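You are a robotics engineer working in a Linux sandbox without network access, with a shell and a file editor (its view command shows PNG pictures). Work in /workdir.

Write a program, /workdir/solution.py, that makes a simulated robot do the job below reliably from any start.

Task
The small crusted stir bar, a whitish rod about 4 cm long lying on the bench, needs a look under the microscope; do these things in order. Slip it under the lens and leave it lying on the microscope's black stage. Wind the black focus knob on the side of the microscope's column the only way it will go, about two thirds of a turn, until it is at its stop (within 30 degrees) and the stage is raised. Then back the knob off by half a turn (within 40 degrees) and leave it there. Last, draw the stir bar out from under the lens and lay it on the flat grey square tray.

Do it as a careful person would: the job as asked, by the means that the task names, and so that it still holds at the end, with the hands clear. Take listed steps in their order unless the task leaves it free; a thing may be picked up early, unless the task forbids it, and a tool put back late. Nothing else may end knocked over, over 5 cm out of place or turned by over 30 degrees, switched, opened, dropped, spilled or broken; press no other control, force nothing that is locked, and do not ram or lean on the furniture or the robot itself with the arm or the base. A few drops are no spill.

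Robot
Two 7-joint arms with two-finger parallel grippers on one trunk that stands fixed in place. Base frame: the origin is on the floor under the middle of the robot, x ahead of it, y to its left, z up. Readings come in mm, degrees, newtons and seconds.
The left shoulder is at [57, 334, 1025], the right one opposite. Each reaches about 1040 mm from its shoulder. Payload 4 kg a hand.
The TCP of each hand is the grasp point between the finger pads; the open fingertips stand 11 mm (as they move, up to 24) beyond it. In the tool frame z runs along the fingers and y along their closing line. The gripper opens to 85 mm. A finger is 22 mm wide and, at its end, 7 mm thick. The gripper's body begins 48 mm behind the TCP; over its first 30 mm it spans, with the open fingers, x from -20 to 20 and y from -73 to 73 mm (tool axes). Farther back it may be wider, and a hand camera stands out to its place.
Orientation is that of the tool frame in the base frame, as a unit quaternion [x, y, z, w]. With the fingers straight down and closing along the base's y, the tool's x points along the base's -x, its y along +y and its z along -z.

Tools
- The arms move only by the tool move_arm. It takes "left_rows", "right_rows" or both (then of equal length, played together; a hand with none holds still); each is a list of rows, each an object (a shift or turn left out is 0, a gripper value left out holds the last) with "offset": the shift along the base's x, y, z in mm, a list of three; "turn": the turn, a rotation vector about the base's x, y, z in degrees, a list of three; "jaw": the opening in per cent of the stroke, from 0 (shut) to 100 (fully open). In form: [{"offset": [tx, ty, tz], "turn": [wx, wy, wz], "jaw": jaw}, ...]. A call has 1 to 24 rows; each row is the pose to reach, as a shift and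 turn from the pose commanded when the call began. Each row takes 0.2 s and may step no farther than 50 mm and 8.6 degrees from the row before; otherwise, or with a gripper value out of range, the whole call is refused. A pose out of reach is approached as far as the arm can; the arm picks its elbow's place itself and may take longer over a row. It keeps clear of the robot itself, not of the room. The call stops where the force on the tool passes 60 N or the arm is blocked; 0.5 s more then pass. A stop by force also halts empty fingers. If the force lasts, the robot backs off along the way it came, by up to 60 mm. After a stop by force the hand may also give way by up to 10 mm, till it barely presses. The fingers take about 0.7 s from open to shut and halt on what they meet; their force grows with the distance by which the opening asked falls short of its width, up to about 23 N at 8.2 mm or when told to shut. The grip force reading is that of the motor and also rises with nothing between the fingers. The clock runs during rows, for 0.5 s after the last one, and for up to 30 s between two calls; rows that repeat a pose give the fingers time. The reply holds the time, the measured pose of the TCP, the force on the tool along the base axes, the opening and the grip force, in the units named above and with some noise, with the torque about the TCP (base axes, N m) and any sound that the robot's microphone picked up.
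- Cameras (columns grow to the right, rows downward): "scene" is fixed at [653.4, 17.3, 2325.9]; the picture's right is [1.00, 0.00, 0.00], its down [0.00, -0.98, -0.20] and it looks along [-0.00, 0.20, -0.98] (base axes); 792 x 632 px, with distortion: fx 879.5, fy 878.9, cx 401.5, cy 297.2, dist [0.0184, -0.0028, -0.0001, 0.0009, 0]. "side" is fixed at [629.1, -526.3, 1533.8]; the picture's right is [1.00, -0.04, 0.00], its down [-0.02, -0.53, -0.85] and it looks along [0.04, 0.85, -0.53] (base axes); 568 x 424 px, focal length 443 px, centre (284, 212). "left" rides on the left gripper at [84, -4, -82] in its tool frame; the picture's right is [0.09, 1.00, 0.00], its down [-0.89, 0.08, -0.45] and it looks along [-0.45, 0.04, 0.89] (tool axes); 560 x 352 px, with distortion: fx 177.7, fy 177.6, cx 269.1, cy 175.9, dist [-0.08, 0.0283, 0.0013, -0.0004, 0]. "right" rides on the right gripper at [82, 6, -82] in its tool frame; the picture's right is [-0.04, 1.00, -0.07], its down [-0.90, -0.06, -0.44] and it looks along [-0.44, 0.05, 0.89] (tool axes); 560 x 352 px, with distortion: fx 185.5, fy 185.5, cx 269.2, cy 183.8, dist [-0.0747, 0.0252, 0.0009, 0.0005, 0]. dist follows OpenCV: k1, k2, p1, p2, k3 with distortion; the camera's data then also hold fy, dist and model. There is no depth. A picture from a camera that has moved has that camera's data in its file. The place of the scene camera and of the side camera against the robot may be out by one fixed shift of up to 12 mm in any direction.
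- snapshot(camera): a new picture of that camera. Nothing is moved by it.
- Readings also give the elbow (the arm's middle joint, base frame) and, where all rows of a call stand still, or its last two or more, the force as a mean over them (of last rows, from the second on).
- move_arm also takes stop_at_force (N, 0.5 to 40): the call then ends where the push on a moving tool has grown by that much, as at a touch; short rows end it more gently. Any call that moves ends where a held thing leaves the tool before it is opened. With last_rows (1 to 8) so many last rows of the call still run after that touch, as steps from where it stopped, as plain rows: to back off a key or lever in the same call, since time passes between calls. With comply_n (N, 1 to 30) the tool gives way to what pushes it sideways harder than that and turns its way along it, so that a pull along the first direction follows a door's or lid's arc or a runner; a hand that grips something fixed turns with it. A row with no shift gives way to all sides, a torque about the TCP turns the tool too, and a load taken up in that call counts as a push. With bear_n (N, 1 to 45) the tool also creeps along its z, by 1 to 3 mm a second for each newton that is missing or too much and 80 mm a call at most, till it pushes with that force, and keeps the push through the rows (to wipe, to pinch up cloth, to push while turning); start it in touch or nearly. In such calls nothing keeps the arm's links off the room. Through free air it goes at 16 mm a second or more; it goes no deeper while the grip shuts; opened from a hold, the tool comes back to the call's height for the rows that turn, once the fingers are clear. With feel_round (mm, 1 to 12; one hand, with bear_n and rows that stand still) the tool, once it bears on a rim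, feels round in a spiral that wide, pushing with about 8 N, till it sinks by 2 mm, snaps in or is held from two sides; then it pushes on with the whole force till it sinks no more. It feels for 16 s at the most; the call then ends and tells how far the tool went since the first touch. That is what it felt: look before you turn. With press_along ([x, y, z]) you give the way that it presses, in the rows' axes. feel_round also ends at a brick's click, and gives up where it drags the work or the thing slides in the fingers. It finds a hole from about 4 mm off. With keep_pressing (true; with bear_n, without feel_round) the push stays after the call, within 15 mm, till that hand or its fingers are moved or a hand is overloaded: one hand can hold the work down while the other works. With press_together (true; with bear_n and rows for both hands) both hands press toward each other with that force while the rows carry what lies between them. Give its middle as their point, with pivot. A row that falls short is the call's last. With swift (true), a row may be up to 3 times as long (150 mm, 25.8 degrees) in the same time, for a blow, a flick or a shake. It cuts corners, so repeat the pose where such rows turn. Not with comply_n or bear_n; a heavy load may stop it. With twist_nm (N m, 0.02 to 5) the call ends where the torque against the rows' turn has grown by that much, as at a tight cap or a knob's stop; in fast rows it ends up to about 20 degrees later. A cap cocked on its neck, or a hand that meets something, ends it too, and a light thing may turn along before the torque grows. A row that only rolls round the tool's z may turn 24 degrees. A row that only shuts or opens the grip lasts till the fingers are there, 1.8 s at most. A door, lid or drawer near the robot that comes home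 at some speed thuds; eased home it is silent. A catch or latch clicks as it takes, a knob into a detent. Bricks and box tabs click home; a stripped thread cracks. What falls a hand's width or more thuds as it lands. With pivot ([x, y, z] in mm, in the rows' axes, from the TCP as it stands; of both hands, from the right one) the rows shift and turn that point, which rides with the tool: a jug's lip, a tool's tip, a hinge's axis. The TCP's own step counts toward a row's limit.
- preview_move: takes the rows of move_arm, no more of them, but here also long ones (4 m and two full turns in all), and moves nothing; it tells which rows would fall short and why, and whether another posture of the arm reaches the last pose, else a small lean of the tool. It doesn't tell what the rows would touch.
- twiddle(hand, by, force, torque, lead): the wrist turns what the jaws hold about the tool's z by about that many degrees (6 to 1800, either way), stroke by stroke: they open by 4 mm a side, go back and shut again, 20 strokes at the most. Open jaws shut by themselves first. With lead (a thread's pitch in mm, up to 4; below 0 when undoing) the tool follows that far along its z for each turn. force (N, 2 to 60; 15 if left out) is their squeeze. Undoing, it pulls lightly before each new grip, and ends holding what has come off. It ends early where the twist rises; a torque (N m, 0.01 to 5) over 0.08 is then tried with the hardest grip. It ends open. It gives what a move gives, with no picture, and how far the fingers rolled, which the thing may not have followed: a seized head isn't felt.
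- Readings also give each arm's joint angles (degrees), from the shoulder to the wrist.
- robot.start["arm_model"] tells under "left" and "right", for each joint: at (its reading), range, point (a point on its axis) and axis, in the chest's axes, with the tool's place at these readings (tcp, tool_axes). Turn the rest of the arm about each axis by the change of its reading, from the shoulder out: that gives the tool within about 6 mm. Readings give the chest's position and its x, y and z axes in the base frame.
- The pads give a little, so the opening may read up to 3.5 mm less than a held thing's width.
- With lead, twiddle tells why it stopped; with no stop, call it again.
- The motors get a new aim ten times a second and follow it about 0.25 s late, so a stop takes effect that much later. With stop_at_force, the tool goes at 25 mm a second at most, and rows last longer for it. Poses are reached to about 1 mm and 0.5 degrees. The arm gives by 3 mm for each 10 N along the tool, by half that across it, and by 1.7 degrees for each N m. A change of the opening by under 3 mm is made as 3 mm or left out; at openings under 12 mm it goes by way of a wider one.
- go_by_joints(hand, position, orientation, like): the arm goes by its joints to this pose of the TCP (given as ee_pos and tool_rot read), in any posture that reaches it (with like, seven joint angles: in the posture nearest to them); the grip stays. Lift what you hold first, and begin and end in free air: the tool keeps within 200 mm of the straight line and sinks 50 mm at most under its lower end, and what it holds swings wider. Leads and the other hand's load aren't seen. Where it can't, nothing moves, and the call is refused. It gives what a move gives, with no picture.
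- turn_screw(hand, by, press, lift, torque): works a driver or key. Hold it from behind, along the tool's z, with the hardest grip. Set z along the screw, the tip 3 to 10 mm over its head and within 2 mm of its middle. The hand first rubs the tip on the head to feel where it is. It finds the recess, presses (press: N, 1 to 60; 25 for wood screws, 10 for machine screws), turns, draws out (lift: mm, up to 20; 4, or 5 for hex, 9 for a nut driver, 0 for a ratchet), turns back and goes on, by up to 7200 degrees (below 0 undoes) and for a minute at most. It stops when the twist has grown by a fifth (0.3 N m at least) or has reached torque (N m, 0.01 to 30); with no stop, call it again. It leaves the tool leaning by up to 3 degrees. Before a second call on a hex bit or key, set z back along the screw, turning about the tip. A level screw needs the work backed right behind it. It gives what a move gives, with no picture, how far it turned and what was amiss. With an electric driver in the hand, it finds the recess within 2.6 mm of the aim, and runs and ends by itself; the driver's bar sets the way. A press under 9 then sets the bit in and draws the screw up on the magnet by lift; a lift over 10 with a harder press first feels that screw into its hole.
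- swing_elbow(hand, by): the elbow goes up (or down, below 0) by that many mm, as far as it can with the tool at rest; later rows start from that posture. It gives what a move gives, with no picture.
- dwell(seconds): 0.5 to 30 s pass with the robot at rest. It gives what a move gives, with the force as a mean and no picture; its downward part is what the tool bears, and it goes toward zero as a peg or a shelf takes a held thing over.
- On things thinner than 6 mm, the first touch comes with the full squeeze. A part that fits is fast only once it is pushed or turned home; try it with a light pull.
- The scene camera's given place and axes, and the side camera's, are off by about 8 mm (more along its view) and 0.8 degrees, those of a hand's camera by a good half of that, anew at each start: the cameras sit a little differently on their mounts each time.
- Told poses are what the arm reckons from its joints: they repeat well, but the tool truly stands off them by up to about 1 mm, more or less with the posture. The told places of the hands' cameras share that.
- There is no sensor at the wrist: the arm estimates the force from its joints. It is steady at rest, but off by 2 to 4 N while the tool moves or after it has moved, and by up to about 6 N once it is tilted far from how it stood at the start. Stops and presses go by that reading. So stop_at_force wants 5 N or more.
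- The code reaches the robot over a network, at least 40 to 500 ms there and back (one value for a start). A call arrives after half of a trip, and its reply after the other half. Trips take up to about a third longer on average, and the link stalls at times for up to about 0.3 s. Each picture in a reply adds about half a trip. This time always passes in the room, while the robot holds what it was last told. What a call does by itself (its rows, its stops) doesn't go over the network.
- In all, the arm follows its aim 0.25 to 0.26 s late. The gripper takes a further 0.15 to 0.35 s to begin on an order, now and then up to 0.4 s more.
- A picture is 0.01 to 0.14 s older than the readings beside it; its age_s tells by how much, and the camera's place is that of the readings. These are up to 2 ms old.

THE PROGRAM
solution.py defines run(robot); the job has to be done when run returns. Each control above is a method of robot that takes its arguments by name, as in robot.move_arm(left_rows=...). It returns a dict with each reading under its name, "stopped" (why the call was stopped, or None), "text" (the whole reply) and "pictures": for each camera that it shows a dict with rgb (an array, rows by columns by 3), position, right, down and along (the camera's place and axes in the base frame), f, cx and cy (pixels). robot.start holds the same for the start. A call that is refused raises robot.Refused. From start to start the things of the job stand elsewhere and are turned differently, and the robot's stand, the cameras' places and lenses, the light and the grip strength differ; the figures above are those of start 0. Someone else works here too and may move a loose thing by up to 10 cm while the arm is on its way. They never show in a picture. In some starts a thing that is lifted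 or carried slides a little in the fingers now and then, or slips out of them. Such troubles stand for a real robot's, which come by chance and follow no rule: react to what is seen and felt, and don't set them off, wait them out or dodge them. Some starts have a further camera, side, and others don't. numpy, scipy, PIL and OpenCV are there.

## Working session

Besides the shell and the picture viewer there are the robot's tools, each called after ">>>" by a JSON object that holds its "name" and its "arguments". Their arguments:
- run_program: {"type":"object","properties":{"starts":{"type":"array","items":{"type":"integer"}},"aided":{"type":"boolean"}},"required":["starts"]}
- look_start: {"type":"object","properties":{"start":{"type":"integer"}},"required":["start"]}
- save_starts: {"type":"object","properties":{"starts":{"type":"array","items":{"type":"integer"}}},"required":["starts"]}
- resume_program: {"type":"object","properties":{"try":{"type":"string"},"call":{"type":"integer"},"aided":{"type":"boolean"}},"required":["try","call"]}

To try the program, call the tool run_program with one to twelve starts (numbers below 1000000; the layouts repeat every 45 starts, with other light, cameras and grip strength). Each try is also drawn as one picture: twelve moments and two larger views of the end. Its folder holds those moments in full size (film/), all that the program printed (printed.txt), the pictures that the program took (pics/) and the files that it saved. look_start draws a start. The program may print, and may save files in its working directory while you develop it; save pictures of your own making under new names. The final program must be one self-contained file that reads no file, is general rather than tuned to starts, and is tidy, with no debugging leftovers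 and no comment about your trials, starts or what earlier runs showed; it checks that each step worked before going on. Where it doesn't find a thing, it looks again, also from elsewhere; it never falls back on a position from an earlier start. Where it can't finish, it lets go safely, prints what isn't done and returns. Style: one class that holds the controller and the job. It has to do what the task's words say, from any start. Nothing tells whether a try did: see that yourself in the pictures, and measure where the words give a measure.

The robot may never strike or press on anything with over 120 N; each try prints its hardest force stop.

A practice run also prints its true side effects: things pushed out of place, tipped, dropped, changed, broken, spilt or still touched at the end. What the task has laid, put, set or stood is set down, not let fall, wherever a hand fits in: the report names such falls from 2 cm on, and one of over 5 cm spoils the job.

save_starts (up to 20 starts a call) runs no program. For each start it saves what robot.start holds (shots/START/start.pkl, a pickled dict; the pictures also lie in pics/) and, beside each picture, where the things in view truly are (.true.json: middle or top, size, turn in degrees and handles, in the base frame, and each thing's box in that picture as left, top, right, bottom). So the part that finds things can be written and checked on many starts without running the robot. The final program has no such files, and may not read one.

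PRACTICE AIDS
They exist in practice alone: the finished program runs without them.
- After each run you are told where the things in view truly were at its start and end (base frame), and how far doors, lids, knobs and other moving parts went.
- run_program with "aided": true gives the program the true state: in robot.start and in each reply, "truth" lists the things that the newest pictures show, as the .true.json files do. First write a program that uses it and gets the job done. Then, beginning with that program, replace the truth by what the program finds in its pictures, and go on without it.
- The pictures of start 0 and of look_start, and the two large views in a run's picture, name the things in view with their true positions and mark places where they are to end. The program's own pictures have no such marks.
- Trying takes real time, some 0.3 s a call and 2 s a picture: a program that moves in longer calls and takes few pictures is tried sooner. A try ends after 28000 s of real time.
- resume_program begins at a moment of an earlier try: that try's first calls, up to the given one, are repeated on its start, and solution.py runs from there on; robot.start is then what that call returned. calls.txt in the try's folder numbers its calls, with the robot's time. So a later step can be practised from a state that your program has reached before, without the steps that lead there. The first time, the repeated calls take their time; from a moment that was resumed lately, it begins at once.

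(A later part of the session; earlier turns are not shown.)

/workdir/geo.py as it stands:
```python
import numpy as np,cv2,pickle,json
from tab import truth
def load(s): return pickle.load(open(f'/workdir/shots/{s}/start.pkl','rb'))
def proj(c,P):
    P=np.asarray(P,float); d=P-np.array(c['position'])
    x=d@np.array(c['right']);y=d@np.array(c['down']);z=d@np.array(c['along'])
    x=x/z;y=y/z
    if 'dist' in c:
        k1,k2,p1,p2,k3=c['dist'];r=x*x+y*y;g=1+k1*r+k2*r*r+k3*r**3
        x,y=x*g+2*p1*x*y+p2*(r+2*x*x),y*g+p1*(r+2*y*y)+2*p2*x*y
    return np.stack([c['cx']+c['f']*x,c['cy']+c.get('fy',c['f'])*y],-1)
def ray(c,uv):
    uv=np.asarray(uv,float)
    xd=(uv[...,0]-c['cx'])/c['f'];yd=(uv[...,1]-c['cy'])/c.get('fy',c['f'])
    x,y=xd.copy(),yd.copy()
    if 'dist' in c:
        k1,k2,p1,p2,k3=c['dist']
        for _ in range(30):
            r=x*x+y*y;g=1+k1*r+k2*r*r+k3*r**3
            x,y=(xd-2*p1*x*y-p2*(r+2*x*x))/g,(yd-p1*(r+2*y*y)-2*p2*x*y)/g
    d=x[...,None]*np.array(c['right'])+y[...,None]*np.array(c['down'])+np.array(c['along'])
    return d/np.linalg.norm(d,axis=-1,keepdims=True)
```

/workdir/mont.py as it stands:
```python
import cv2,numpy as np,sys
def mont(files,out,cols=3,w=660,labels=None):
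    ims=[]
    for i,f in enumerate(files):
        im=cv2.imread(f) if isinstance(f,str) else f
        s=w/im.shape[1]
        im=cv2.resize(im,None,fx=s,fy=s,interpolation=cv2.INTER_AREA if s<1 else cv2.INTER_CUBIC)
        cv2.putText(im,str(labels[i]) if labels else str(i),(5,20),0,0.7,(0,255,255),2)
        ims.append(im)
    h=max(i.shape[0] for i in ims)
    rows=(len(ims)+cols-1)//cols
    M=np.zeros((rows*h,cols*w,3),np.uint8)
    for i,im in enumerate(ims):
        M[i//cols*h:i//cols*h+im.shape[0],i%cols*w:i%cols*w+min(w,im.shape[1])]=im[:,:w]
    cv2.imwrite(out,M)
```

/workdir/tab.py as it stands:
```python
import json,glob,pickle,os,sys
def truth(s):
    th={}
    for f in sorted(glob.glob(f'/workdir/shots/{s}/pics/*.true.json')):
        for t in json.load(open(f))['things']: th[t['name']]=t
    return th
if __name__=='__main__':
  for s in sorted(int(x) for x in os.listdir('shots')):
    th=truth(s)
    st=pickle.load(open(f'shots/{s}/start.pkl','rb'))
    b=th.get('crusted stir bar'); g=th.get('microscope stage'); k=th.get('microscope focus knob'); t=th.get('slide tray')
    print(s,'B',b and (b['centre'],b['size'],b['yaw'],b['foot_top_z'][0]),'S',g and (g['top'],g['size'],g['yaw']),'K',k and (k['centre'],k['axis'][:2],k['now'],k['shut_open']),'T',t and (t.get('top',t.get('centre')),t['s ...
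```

```bash
cd /workdir
cat > devlib.py <<'E'
import numpy as np, pickle, cv2
from scipy.spatial.transform import Rotation as Rot
np.set_printoptions(precision=1,suppress=True,linewidth=200)
def rz(a): return Rot.from_euler('z',a,degrees=True).as_matrix()
def aim(az,t,roll=0):
    t=np.radians(t)
    R=np.array([[-np.sin(t),0,np.cos(t)],[0,1,0],[-np.cos(t),0,-np.sin(t)]])
    return rz(az)@R@rz(roll)
class Dev:
    def __init__(s,robot):
        s.r=robot; s.last=robot.start; s.n=0; s.log=[]
        s.cmd={h:s.pose(h) for h in('left','right')}
        s.truth={}
        s.upd(robot.start)
    def upd(s,rep):
        if 'left_ee_pos' in rep: s.last=rep
        tr=rep.get('truth')
        if tr:
            if isinstance(tr,dict): tr=tr.get('things',[])
            for t in tr: s.truth[t['name']]=t
        return rep
    def pose(s,h):
        return np.array(s.last[h+'_ee_pos'],float),Rot.from_quat(s.last[h+'_tool_rot']).as_matrix()
    def frame(s):
        g=s.truth['microscope stage'];k=s.truth['microscope focus knob']
        a=(g['yaw']+2*np.degrees(np.arctan2(-k['axis'][1],-k['axis'][0])))/3
        return np.array(g['top'],float),a
    def go(s,h,p,R=None,jaw=None,step=40,ang=8,hold=0,**kw):
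        p0,R0=s.cmd[h]; R=R0 if R is None else R; p=np.array(p,float)
        w=Rot.from_matrix(R@R0.T).as_rotvec(degrees=True)
        n=int(max(1,np.ceil(np.linalg.norm(p-p0)/step),np.ceil(np.linalg.norm(w)/ang)))
        i=0
        while i<n:
            m=min(24-hold,n-i)
            rows=[dict(offset=((p-p0)*k/n).tolist(),turn=(w*k/n).tolist()) for k in range(1,m+1)]
            rows+= [dict(rows[-1]) for _ in range(hold)]
            if jaw is not None:
                for r in rows: r['jaw']=jaw
            rep=s.upd(s.r.move_arm(**{h+'_rows':rows},**kw)); i+=m
            if rep['stopped']:
                print('STOP',rep['stopped']); s.cmd[h]=s.pose(h); s.show(h); return rep
        s.cmd[h]=(p,R)
        q,Q=s.pose(h)
        e=np.linalg.norm(q-p);ea=np.degrees(Rot.from_matrix(Q@R.T).magnitude())
        if e>3 or ea>1.5: print('OFF',q-p,ea,rep['text'][-400:])
        return rep
    def show(s,h,tag=''):
        r=s.last; print(tag,'t',r['t'],r[h+'_ee_pos'],'F',r[h+'_contact_force'],'T',r[h+'_ft_torque'],'w',r[h+'_gripper_width'],r[h+'_grip_force'],'q',r[h+'_joint angles'])
    def snap(s,cam,tag=''):
        rep=s.upd(s.r.snapshot(camera=cam))
        d=dict(rep); d['tag']=tag; d['cam']=cam; d['state']={k:v for k,v in s.last.items() if k not in('pictures','text')}
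        s.log.append(d); return rep
    def save(s):
        pickle.dump(dict(log=s.log,truth=s.truth,start=s.r.start),open('log.pkl','wb'))
E
cat > e1.py <<'E'
def run(robot):
    d=Dev(robot); O,a=d.frame(); M=rz(a); az=a+90
    print(O,a)
    W=lambda *p:O+M@np.array(p,float)
    try:
        r=d.go('left',W(0,-330,120),aim(az,70)); print(r['text']); print(r.keys(), r.get('pictures',{}).keys())
        r=d.snap('left','far'); print(r['text']); print(r.keys())
        b=np.array(d.truth['crusted stir bar']['centre'])
        d.go('left',b+[-60,0,200],aim(0,80)); d.snap('left','bar200')
        d.go('left',b+[-20,0,70],aim(0,75)); d.snap('left','bar70')
        d.go('left',b+[-100,0,250],aim(0,70))
        for tag,p,A,t in [('a',(0,-200,60),0,55),('b',(-90,-150,60),-30,45),('c',(0,-110,20),0,35),('d',(0,-100,70),0,25),('e',(70,-130,50),22,30)]:
            d.go('left',W(*p),aim(az+A,t)); d.show('left',tag); d.snap('left',tag)
            if tag=='c': d.snap('side','c'); d.snap('scene','c')
        d.go('left',W(0,-130,30),aim(az,40),jaw=0)
        d.go('right',W(300,-250,150),aim(az+50,60))
        for tag,p,A,t in [('r1',(200,-180,80),85,30),('r2',(200,-60,80),60,35),('r3',(150,0,50),60,20),('r4',(140,30,90),55,20)]:
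            d.go('right',W(*p),aim(az+A,t)); d.show('right',tag); d.snap('right',tag)
        d.snap('side','end'); d.snap('scene','end')
    finally: d.save()
E
cat devlib.py e1.py > solution.py
```

```text
(no output)
```

>>> {"name": "run_program", "arguments": {"starts": [0], "aided": true}}

```text
start 0: the program ran to its end; ended at 32 s after 31 calls; force stops 0; side effects: none; picture: runs/004_start0/film.png
truly, at the start (base frame, mm): crusted stir bar middle [805.0, 340.0, 854.0], turned -162.0 degrees; microscope stage top [913.0, 178.0, 979.0], turned -105.0 degrees; microscope focus knob middle [999.0, 100.0, 999.0], turned to -0.0 degrees (shut 0.0, open 240.0); slide tray top [600.0, 165.0, 853.0], turned -12.0 degrees; purple lens cloth middle [618.0, -81.0, 853.0], its own corners [[576.0, -158.0, 855.0], [689.0, -122.0, 853.0], [659.0, -7.0, 854.0], [546.0, -43.0, 852.0]], 100% lying open; electroporation cuvette middle [646.0, -208.0, 874.0], turned -107.0 degrees
truly, at the end (base frame, mm): crusted stir bar middle [805.0, 340.0, 854.0], turned -162.0 degrees; microscope stage top [913.0, 178.0, 979.0], turned -105.0 degrees; microscope focus knob middle [999.0, 100.0, 999.0], turned to -0.0 degrees (shut 0.0, open 240.0); slide tray top [600.0, 165.0, 853.0], turned -12.0 degrees; microscope capture key middle [830.0, 272.0, 885.0], slid to -0.0 (shut 0.0, open 2.0); microscope power switch middle [792.0, 137.0, 886.0], turned to -10.0 degrees (shut -10.0, open 10.0); microscope stage carriage middle [926.0, 175.0, 969.0], slid to -0.0 (shut 0.0, open 4.0); microscope middle [923.0, 176.0, 1079.0], turned -105.0 degrees; slide tray middle [600.0, 165.0, 852.0], turned -12.0 degrees; microscope plug middle [1109.0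, 155.0, 999.0], turned -83.0 degrees; microscope cord middle [1080.0, 148.0, 882.0]; purple lens cloth middle [618.0, -81.0, 853.0], its own corners [[576.0, -158.0, 855.0], [689.0, -122.0, 853.0], [659.0, -7.0, 854.0], [546.0, -43.0, 852.0]], 100% lying open; agar plate middle [760.0, 564.0, 888.0], turned 24.0 degrees; agar plate middle [759.0, 561.0, 873.0], turned -13.0 degrees; agar plate middle [760.0, 563.0, 857.0], turned -50.0 degrees; agar plate middle [543.0, 503.0, 857.0], turned -75.0 degrees
truly, parts that move: microscope focus knob turns from 0 (shut) to 240 (open) degrees: -0 at the start, -0 to -0 on the way, -0 at the end; microscope power switch turns from -10 (shut) to 10 (open) degrees: -10 at the start, -10 to -10 on the way, -10 at the end; microscope capture key slides from 0 (shut) to 2 (open) mm: -0 at the start, -0 to -0 on the way, -0 at the end; microscope stage carriage slides from 0 (shut) to 4 (open) mm: -0 at the start, -0 to -0 on the way, -0 at the end; colony counter power switch turns from -10 (shut) to 10 (open) degrees: -10 at the start, -10 to -10 on the way, -10 at the end
0.0 q [-17.0, 40.8, -37.7, 91.9, -33.0, -14.7, -125.7]
e t 20.6 [769.5, 146.2, 1028.5] F [1.4, -1.9, -1.0] T [0.25, -0.16, 0.07] w 85.2 0.0 q [16.3, 35.9, -15.0, 91.5, -81.2, -35.1, -111.5]
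OFF [-16.9 -14.   12.6] 8.186634002029818 les: [-15.7, 82.1, -119.2, 79.9, 89.1, 65.4, 175.7]
right_elbow: [456.8, -457.0, 1088.1]
right hand out of reach, approached as far as the arm can: row 6 (row 6: joint 7 at its end (1 is at the shoulder); short by 25.0 mm and 8.0 degrees)
right joints allow a turn about the tool's z of: [360.0, 0.0]
chest position: [0.1, -0.1, 1024.8]
chest axes: [[1.0, 0.0, 0.0], [0.0, 1.0, 0.0], [0.0, 0.0, 1.0]]
r1 t 27.4 [669.3, 19.3, 1071.6] F [0.2, -1.0, -1.6] T [0.19, -0.15, 0.07] w 85.2 0.0 q [-15.7, 82.1, -119.2, 79.9, 89.1, 65.4, 175.7]
OFF [-17.1 -13.7  12.9] 8.176607198997031  0.395]
right_contact_force: [-1.4, -1.7, -1.8]
right_ft_torque: [0.18, -0.46, 0.06]
right_gripper_width: 85.2
right_grip_force: 0.0
right_joint angles: [-9.1, 75.2, -109.9, 64.8, 101.1, 67.0, 158.5]
right_elbow: [457.9, -408.0, 1138.0]
right joints allow a turn about the tool's z of: [360.0, -10.0]
chest position: [0.1, -0.1, 1024.8]
chest axes: [[1.0, 0.0, 0.0], [0.0, 1.0, 0.0], [0.0, 0.0, 1.0]]
r2 t 28.9 [784.7, -12.4, 1071.9] F [-1.4, -1.7, -1.8] T [0.18, -0.46, 0.06] w 85.2 0.0 q [-9.1, 75.2, -109.9, 64.8, 101.1, 67.0, 158.5]
OFF [-17.3 -14.3  12.6] 8.21626309156825 , 0.498]
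right_contact_force: [0.1, -1.8, 0.2]
right_ft_torque: [0.01, -0.08, -0.01]
right_gripper_width: 85.2
right_grip_force: 0.1
right_joint angles: [-8.0, 85.3, -109.0, 63.4, 113.9, 47.0, 157.1]
right_elbow: [473.0, -401.9, 1065.0]
right joints allow a turn about the tool's z of: [360.0, -20.0]
chest position: [0.1, -0.1, 1024.8]
chest axes: [[1.0, 0.0, 0.0], [0.0, 1.0, 0.0], [0.0, 0.0, 1.0]]
r3 t 30.2 [855.7, 19.1, 1041.6] F [0.1, -1.8, 0.2] T [0.01, -0.08, -0.01] w 85.2 0.1 q [-8.0, 85.3, -109.0, 63.4, 113.9, 47.0, 157.1]
OFF [-16.8 -14.4  12.9] 8.222520422008444  0.505]
right_contact_force: [0.2, -1.3, -2.5]
right_ft_torque: [0.22, -0.43, -0.11]
right_gripper_width: 85.2
right_grip_force: 0.1
right_joint angles: [-2.9, 80.8, -109.1, 52.7, 113.2, 48.6, 157.6]
right_elbow: [473.1, -365.1, 1098.0]
right joints allow a turn about the tool's z of: [360.0, -20.0]
chest position: [0.1, -0.1, 1024.8]
chest axes: [[1.0, 0.0, 0.0], [0.0, 1.0, 0.0], [0.0, 0.0, 1.0]]
r4 t 31.3 [887.8, 20.7, 1081.9] F [0.2, -1.3, -2.5] T [0.22, -0.43, -0.11] w 85.2 0.1 q [-2.9, 80.8, -109.1, 52.7, 113.2, 48.6, 157.6]
```

```bash
cd /workdir && ls runs/004_start0 runs/004_start0/* | head -70; head -60 runs/004_start0/printed.txt | cut -c1-600; cat runs/004_start0/calls.txt | cut -c1-150 | head -12
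```

```text
runs/004_start0/calls.txt
runs/004_start0/film.png
runs/004_start0/log.pkl
runs/004_start0/printed.txt
runs/004_start0/solution.py

runs/004_start0:
calls.txt
film
film.png
log.pkl
pics
printed.txt
solution.py

runs/004_start0/film:
00_0s.png
01_6s.png
02_6s.png
03_12s.png
04_16s.png
05_16s.png
06_23s.png
07_23s.png
08_29s.png
09_32s.png
10_32s.png
11_32s.png

runs/004_start0/pics:
000_left.json
000_left.png
000_right.json
000_right.png
000_scene.json
000_scene.png
000_side.json
000_side.png
002_left.json
002_left.png
005_left.json
005_left.png
007_left.json
007_left.png
011_left.json
011_left.png
013_left.json
013_left.png
015_left.json
015_left.png
016_side.json
016_side.png
017_scene.json
017_scene.png
019_left.json
019_left.png
021_left.json
021_left.png
026_right.json
026_right.png
029_right.json
029_right.png
031_right.json
031_right.png
033_right.json
033_right.png
034_side.json
034_side.png
035_scene.json
035_scene.png
[913. 178. 979.] -105.47242521934383
t: 3.9
left_ee_pos: [594.7, 266.7, 1098.7]
left_tool_rot: [0.133, 0.976, -0.022, 0.172]
left_contact_force: [0.6, -0.4, 0.2]
left_ft_torque: [-0.01, 0.21, -0.13]
left_gripper_width: 85.2
left_grip_force: 0.1
left_joint angles: [2.7, 17.0, -2.7, 79.9, -2.8, 63.6, -168.9]
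left_elbow: [182.9, 330.0, 1427.1]
right_ee_pos: [360.1, -110.3, 1168.4]
right_tool_rot: [0.0, 1.0, 0.0, 0.0]
right_contact_force: [-0.2, 0.8, 0.3]
right_ft_torque: [-0.13, -0.04, -0.13]
right_gripper_width: 85.2
right_grip_force: 0.1
right_joint angles: [35.1, 8.2, -1.1, 75.2, 0.2, 96.7, 143.8]
right_elbow: [111.9, -299.9, 1441.0]
left joints allow a turn about the tool's z of: [360.0, -10.0]
chest position: [0.1, -0.1, 1024.8]
chest axes: [[1.0, 0.0, 0.0], [0.0, 1.0, 0.0], [0.0, 0.0, 1.0]]
dict_keys(['stopped', 'text', 't', 'left_ee_pos', 'left_tool_rot', 'left_contact_force', 'left_ft_torque', 'left_gripper_width', 'left_grip_force', 'left_joint angles', 'left_elbow', 'right_ee_pos', 'right_tool_rot', 'right_contact_force', 'right_ft_torque', 'right_gripper_width', 'right_grip_force', 'right_joint angles', 'right_elbow', "left joints allow a turn about the tool's z of", 'chest position', 'chest axes', 'truth', 'pictures']) dict_keys([])
taken
dict_keys(['stopped', 'text', 'taken', 'truth', 'pictures'])
a t 11.6 [720.4, 231.4, 1038.8] F [1.7, -0.4, 0.3] T [0.16, 0.27, 0.09] w 85.2 0.1 q [10.0, 27.6, 6.6, 82.1, -15.3, 36.7, -160.2]
b t 13.8 [791.9, 303.7, 1038.7] F [0.1, -0.6, -0.8] T [0.04, -0.03, 0.05] w 85.2 0.1 q [-26.8, 46.8, -32.2, 60.2, -16.5, 50.3, -117.7]
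c t 16.2 [806.7, 208.0, 999.4] F [2.7, -2.0, -1.2] T [0.23, 0.1, -0.02] w 85.2 0.1 q [-4.6, 38.2, -17.2, 89.1, -41.1, -0.8, -126.6]
d t 18.2 [816.8, 203.8, 1047.9] F [0.5, -1.9, -0.3] T [-0.1, -0.16, 0.0] w 85.2 0.0 q [-17.0, 40.8, -37.7, 91.9, -33.0, -14.7, -125.7]
e t 20.6 [769.5, 146.2, 1028.5] F [1.4, -1.9, -1.0] T [0.25, -0.16, 0.07] w 85.2 0.0 q [16.3, 35.9, -15.0, 91.5, -81.2, -35.1, -111.5]
OFF [-16.9 -14.   12.6] 8.186634002029818 les: [-15.7, 82.1, -119.2, 79.9, 89.1, 65.4, 175.7]
right_elbow: [456.8, -457.0, 1088.1]
right hand out of reach, approached as far as the arm can: row 6 (row 6: joint 7 at its end (1 is at the shoulder); short by 25.0 mm and 8.0 degrees)
right joints allow a turn about the tool's z of: [360.0, 0.0]
chest position: [0.1, -0.1, 1024.8]
chest axes: [[1.0, 0.0, 0.0], [0.0, 1.0, 0.0], [0.0, 0.0, 1.0]]
r1 t 27.4 [669.3, 19.3, 1071.6] F [0.2, -1.0, -1.6] T [0.19, -0.15, 0.07] w 85.2 0.0 q [-15.7, 82.1, -119.2, 79.9, 89.1, 65.4, 175.7]
OFF [-17.1 -13.7  12.9] 8.176607198997031  0.395]
right_contact_force: [-1.4, -1.7, -1.8]
right_ft_torque: [0.18, -0.46, 0.06]
right_gripper_width: 85.2
right_grip_force: 0.0
right_joint angles: [-9.1, 75.2, -109.9, 64.8, 101.1, 67.0, 158.5]
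right_elbow: [457.9, -408.0, 1138.0]
right joints allow a turn about the tool's z of: [360.0, -10.0]
chest position: [0.1, -0.1, 1024.8]
chest axes: [[1.0, 0.0, 0.0], [0.0, 1.0, 0.0], [0.0, 0.0, 1.0]]
r2 t 28.9 [784.7, -12.4, 1071.9] F [-1.4, -1.7, -1.8] T [0.18, -0.46, 0.06] w 85.2 0.0 q [-9.1, 75.2, -109.9, 64.8, 101.1, 67.0, 158.5]
OFF [-17.3 -14.3  12.6] 8.21626309156825 , 0.498]
right_contact_force: [0.1, -1.8, 0.2]
right_ft_torque: [0.01, -0.08, -0.01]
right_gripper_width: 85.2
right_grip_force: 0.1
right_joint angles: [-8.0, 85.3, -109.0, 63.4, 113.9, 47.0, 157.1]
right_elbow: [473.0, -401.9, 1065.0]
right joints allow a turn about the tool's z of: [360.0, -20.0]
chest position: [0.1, -0.1, 1024.8]
chest axes: [[1.0, 0.0, 0.0], [0.0, 1.0, 0.0], [0.0, 0.0, 1.0]]
r3 t 30.2 [855.7, 19.1, 1041.6] F [0.1, -1.8, 0.2] T [0.01, -0.08, -0.01] w 85.2 0.1 q [-8.0, 85.3, -109.0, 63.4, 113.9, 47.0, 157.1]
OFF [-16.8 -14.4  12.9] 8.222520422008444  0.505]
right_contact_force: [0.2, -1.3, -2.5]
1 3.9 s move_arm
2 4.0 s snapshot
3 5.7 s move_arm
4 5.7 s snapshot
5 7.9 s move_arm
6 7.9 s snapshot
7 9.5 s move_arm
8 11.6 s move_arm
9 11.7 s snapshot
10 13.8 s move_arm
11 13.9 s snapshot
12 16.2 s move_arm
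```

View /workdir/runs/004_start0/film.png

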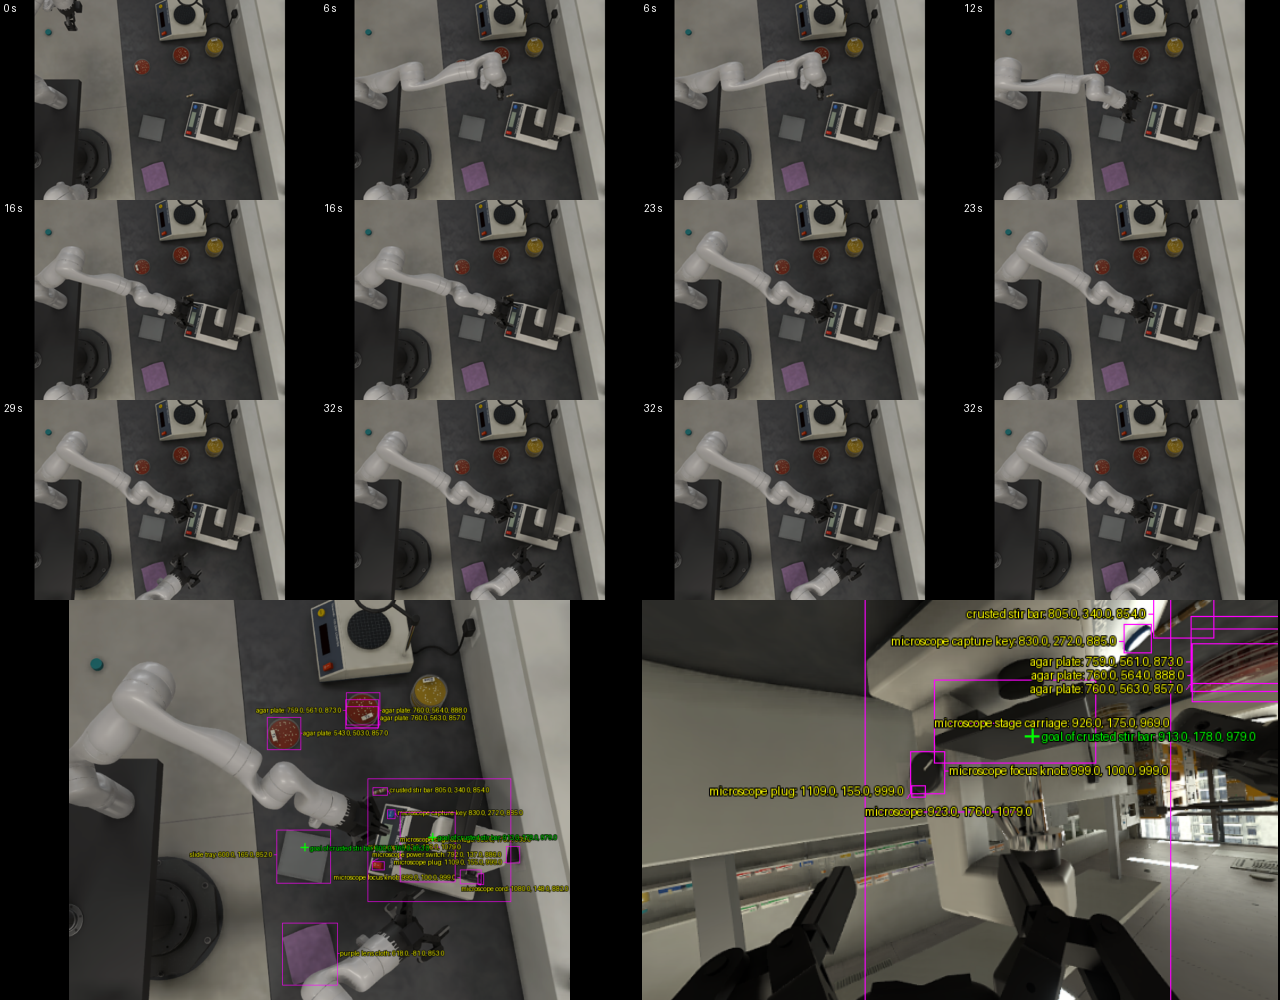

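```bash
cd /workdir && cat > show.py <<'E'
import sys,pickle,numpy as np,cv2
from mont import mont
def show(run,tags=None,out='my/v.png',cols=2,w=840,flip=True,gamma=0.7):
    L=pickle.load(open(f'{run}/log.pkl','rb'))['log'];ims=[];lab=[]
    for i,e in enumerate(L):
        if tags is not None and i not in tags and e['tag'] not in tags: continue
        c=list(e['pictures'].values())[0];im=c['rgb'][...,::-1]
        if flip and e['cam'] in('left','right'): im=im[::-1,::-1]
        ims.append((255*(im/255.)**gamma).astype(np.uint8).copy());lab.append(f"{i} {e['tag']}")
    mont(ims,out,cols,w,lab)
E
python3 -c "
from show import *
show('runs/004_start0',[0,1,2,3,4,5,9,10,11],cols=3,w=660)"
```

```text
(no output)
```

View /workdir/my/v.png

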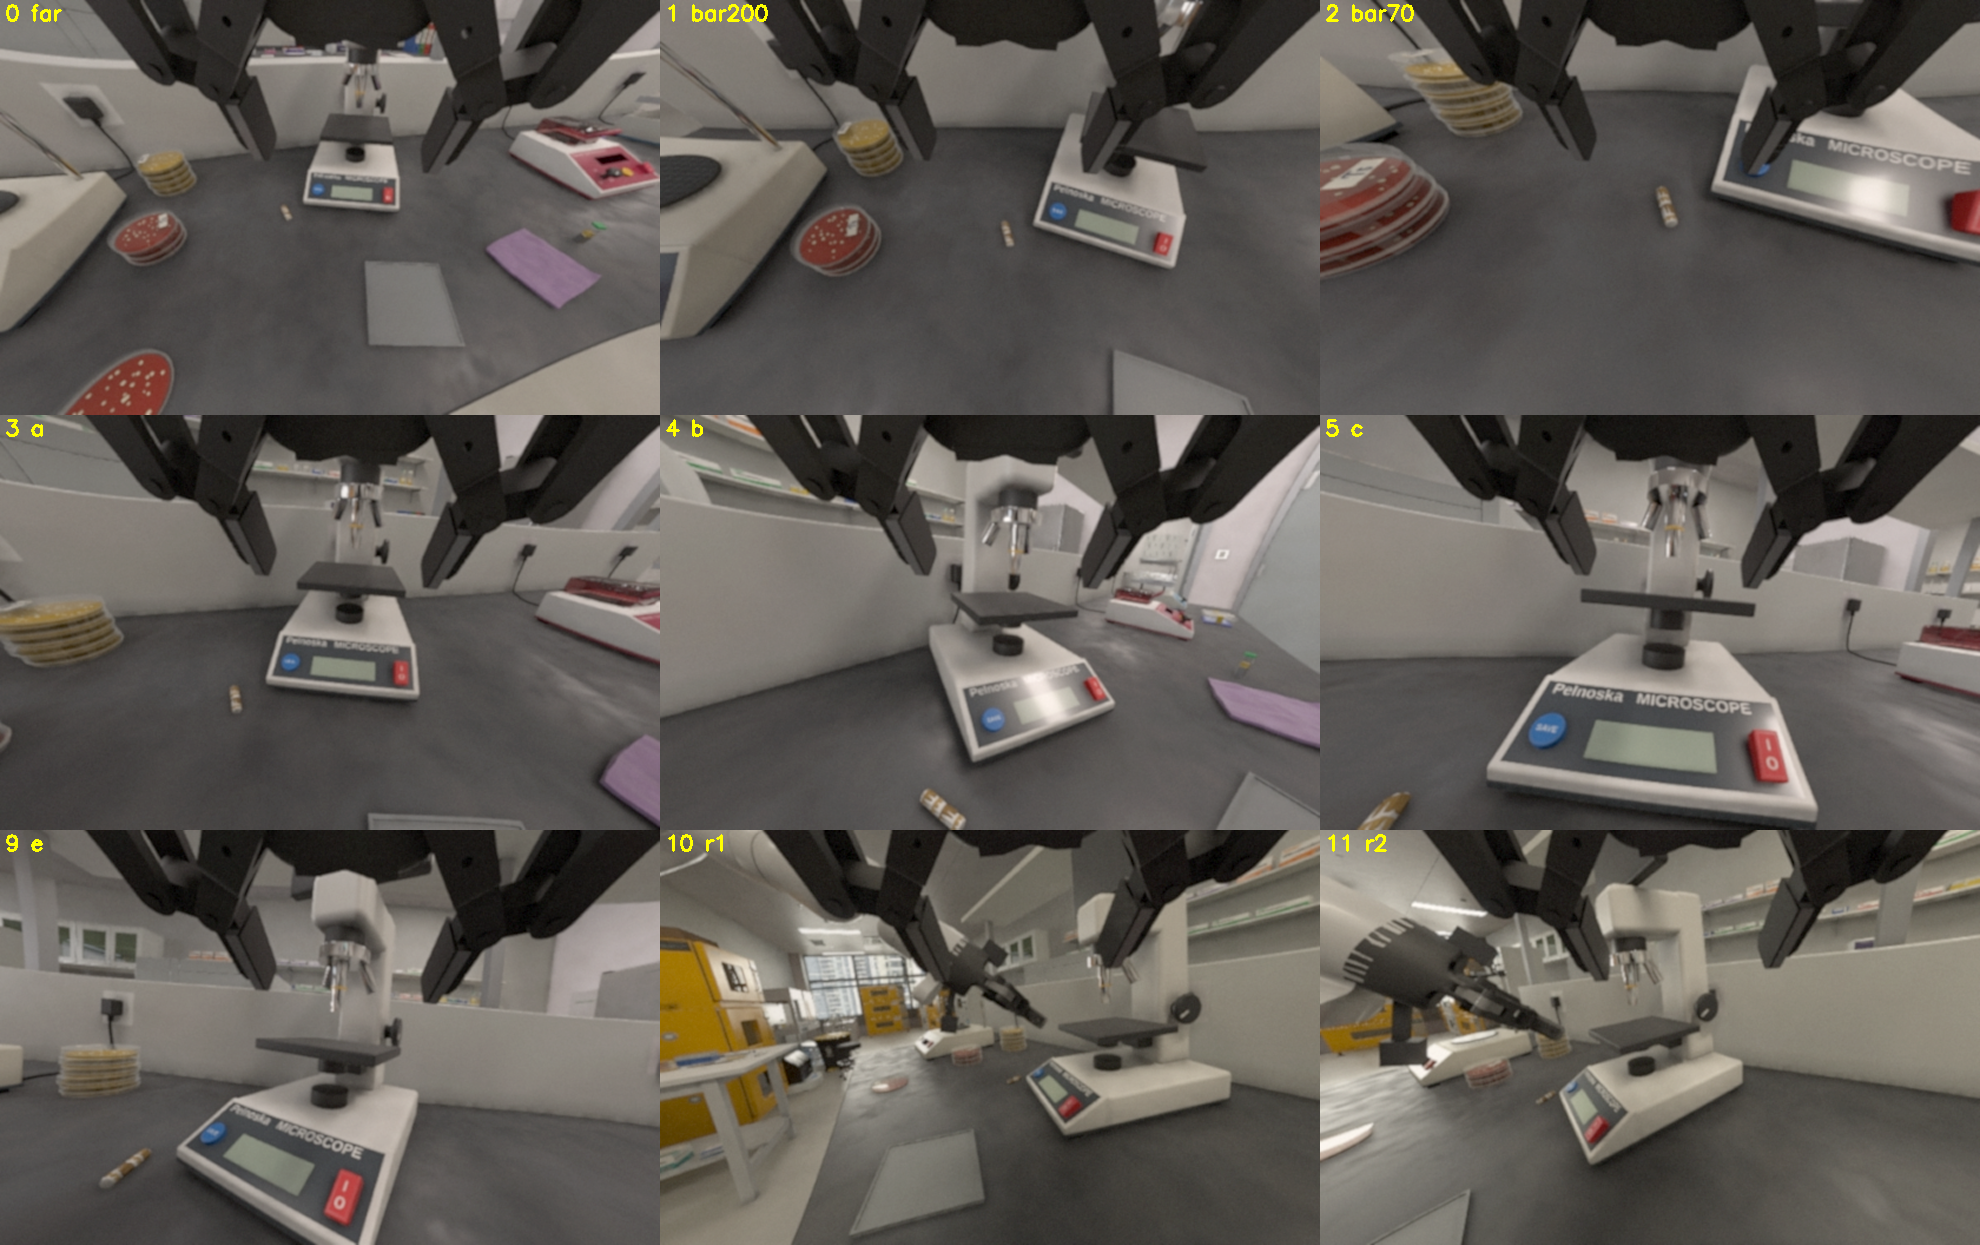

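```bash
cd /workdir && cat > ortho.py <<'E'
from geo import *
from devlib import rz
from mont import mont
def ortho(c,O,M,origin,eu,ev,ur,vr,sc=3,grid=10):
    u=np.arange(ur[0],ur[1],1/sc);v=np.arange(vr[1],vr[0],-1/sc)
    U,V=np.meshgrid(u,v)
    P=np.array(origin)+U[...,None]*np.array(eu)+V[...,None]*np.array(ev)
    uv=proj(c,P@M.T+O).astype(np.float32)
    im=cv2.remap(np.ascontiguousarray(c['rgb'][...,::-1]),uv[...,0],uv[...,1],cv2.INTER_CUBIC)
    im=(255*(im/255.)**0.7).astype(np.uint8)
    if grid:
        for a in range(int(np.ceil(ur[0]/grid))*grid,int(ur[1]),grid):
            for b in range(int(np.ceil(vr[0]/grid))*grid,int(vr[1]),grid):
                cv2.circle(im,(int((a-ur[0])*sc),int((vr[1]-b)*sc)),2 if a%50==0 and b%50==0 else 1,(0,0,255) if a%50==0 or b%50==0 else (0,200,0),-1)
            if a%50==0: cv2.putText(im,str(a),(int((a-ur[0])*sc),im.shape[0]-5),0,0.5,(0,255,255),1)
        for b in range(int(np.ceil(vr[0]/50))*50,int(vr[1]),50): cv2.putText(im,str(b),(0,int((vr[1]-b)*sc)),0,0.5,(0,255,255),1)
    return im
if __name__=='__main__':
    L=pickle.load(open('runs/004_start0/log.pkl','rb'))['log']
    C=[list(e['pictures'].values())[0] for e in L]
    O=np.array([913,178,979.]);M=rz(-105.4)
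    ims=[ortho(C[12],O,M,(0,0,0),(0,1,0),(0,0,1),(-80,160),(-90,180),2.7),
         ortho(C[8],O,M,(0,0,0),(1,0,0),(0,0,1),(-120,120),(-90,180),2.7),
         ortho(C[5],O,M,(0,103,0),(1,0,0),(0,0,1),(-120,120),(-90,180),2.7)]
    e=L[11]['state'];from scipy.spatial.transform import Rotation as Rot
    R=Rot.from_quat(e['left_tool_rot']).as_matrix();p=np.array(e['left_ee_pos'])
    ims.append(ortho(C[11],p,R,(0,0,0),(0,0,1),(-1,0,0),(-200,40),(-140,130),2.7))
    ims.append(ortho(C[14],p,R,(0,0,0),(0,0,1),(-1,0,0),(-200,40),(-140,130),2.7))
    s,c=np.sin(np.radians(28.5)),np.cos(np.radians(28.5))
    ims.append(ortho(C[5],O,M,(0,-104,-96.5),(1,0,0),(0,c,s),(-120,120),(-90,180),2.7))
    cv2.imwrite('my/v.png',np.vstack([np.hstack(ims[:3]),np.hstack(ims[3:])]))
E
python3 ortho.py
```

```text
(no output)
```

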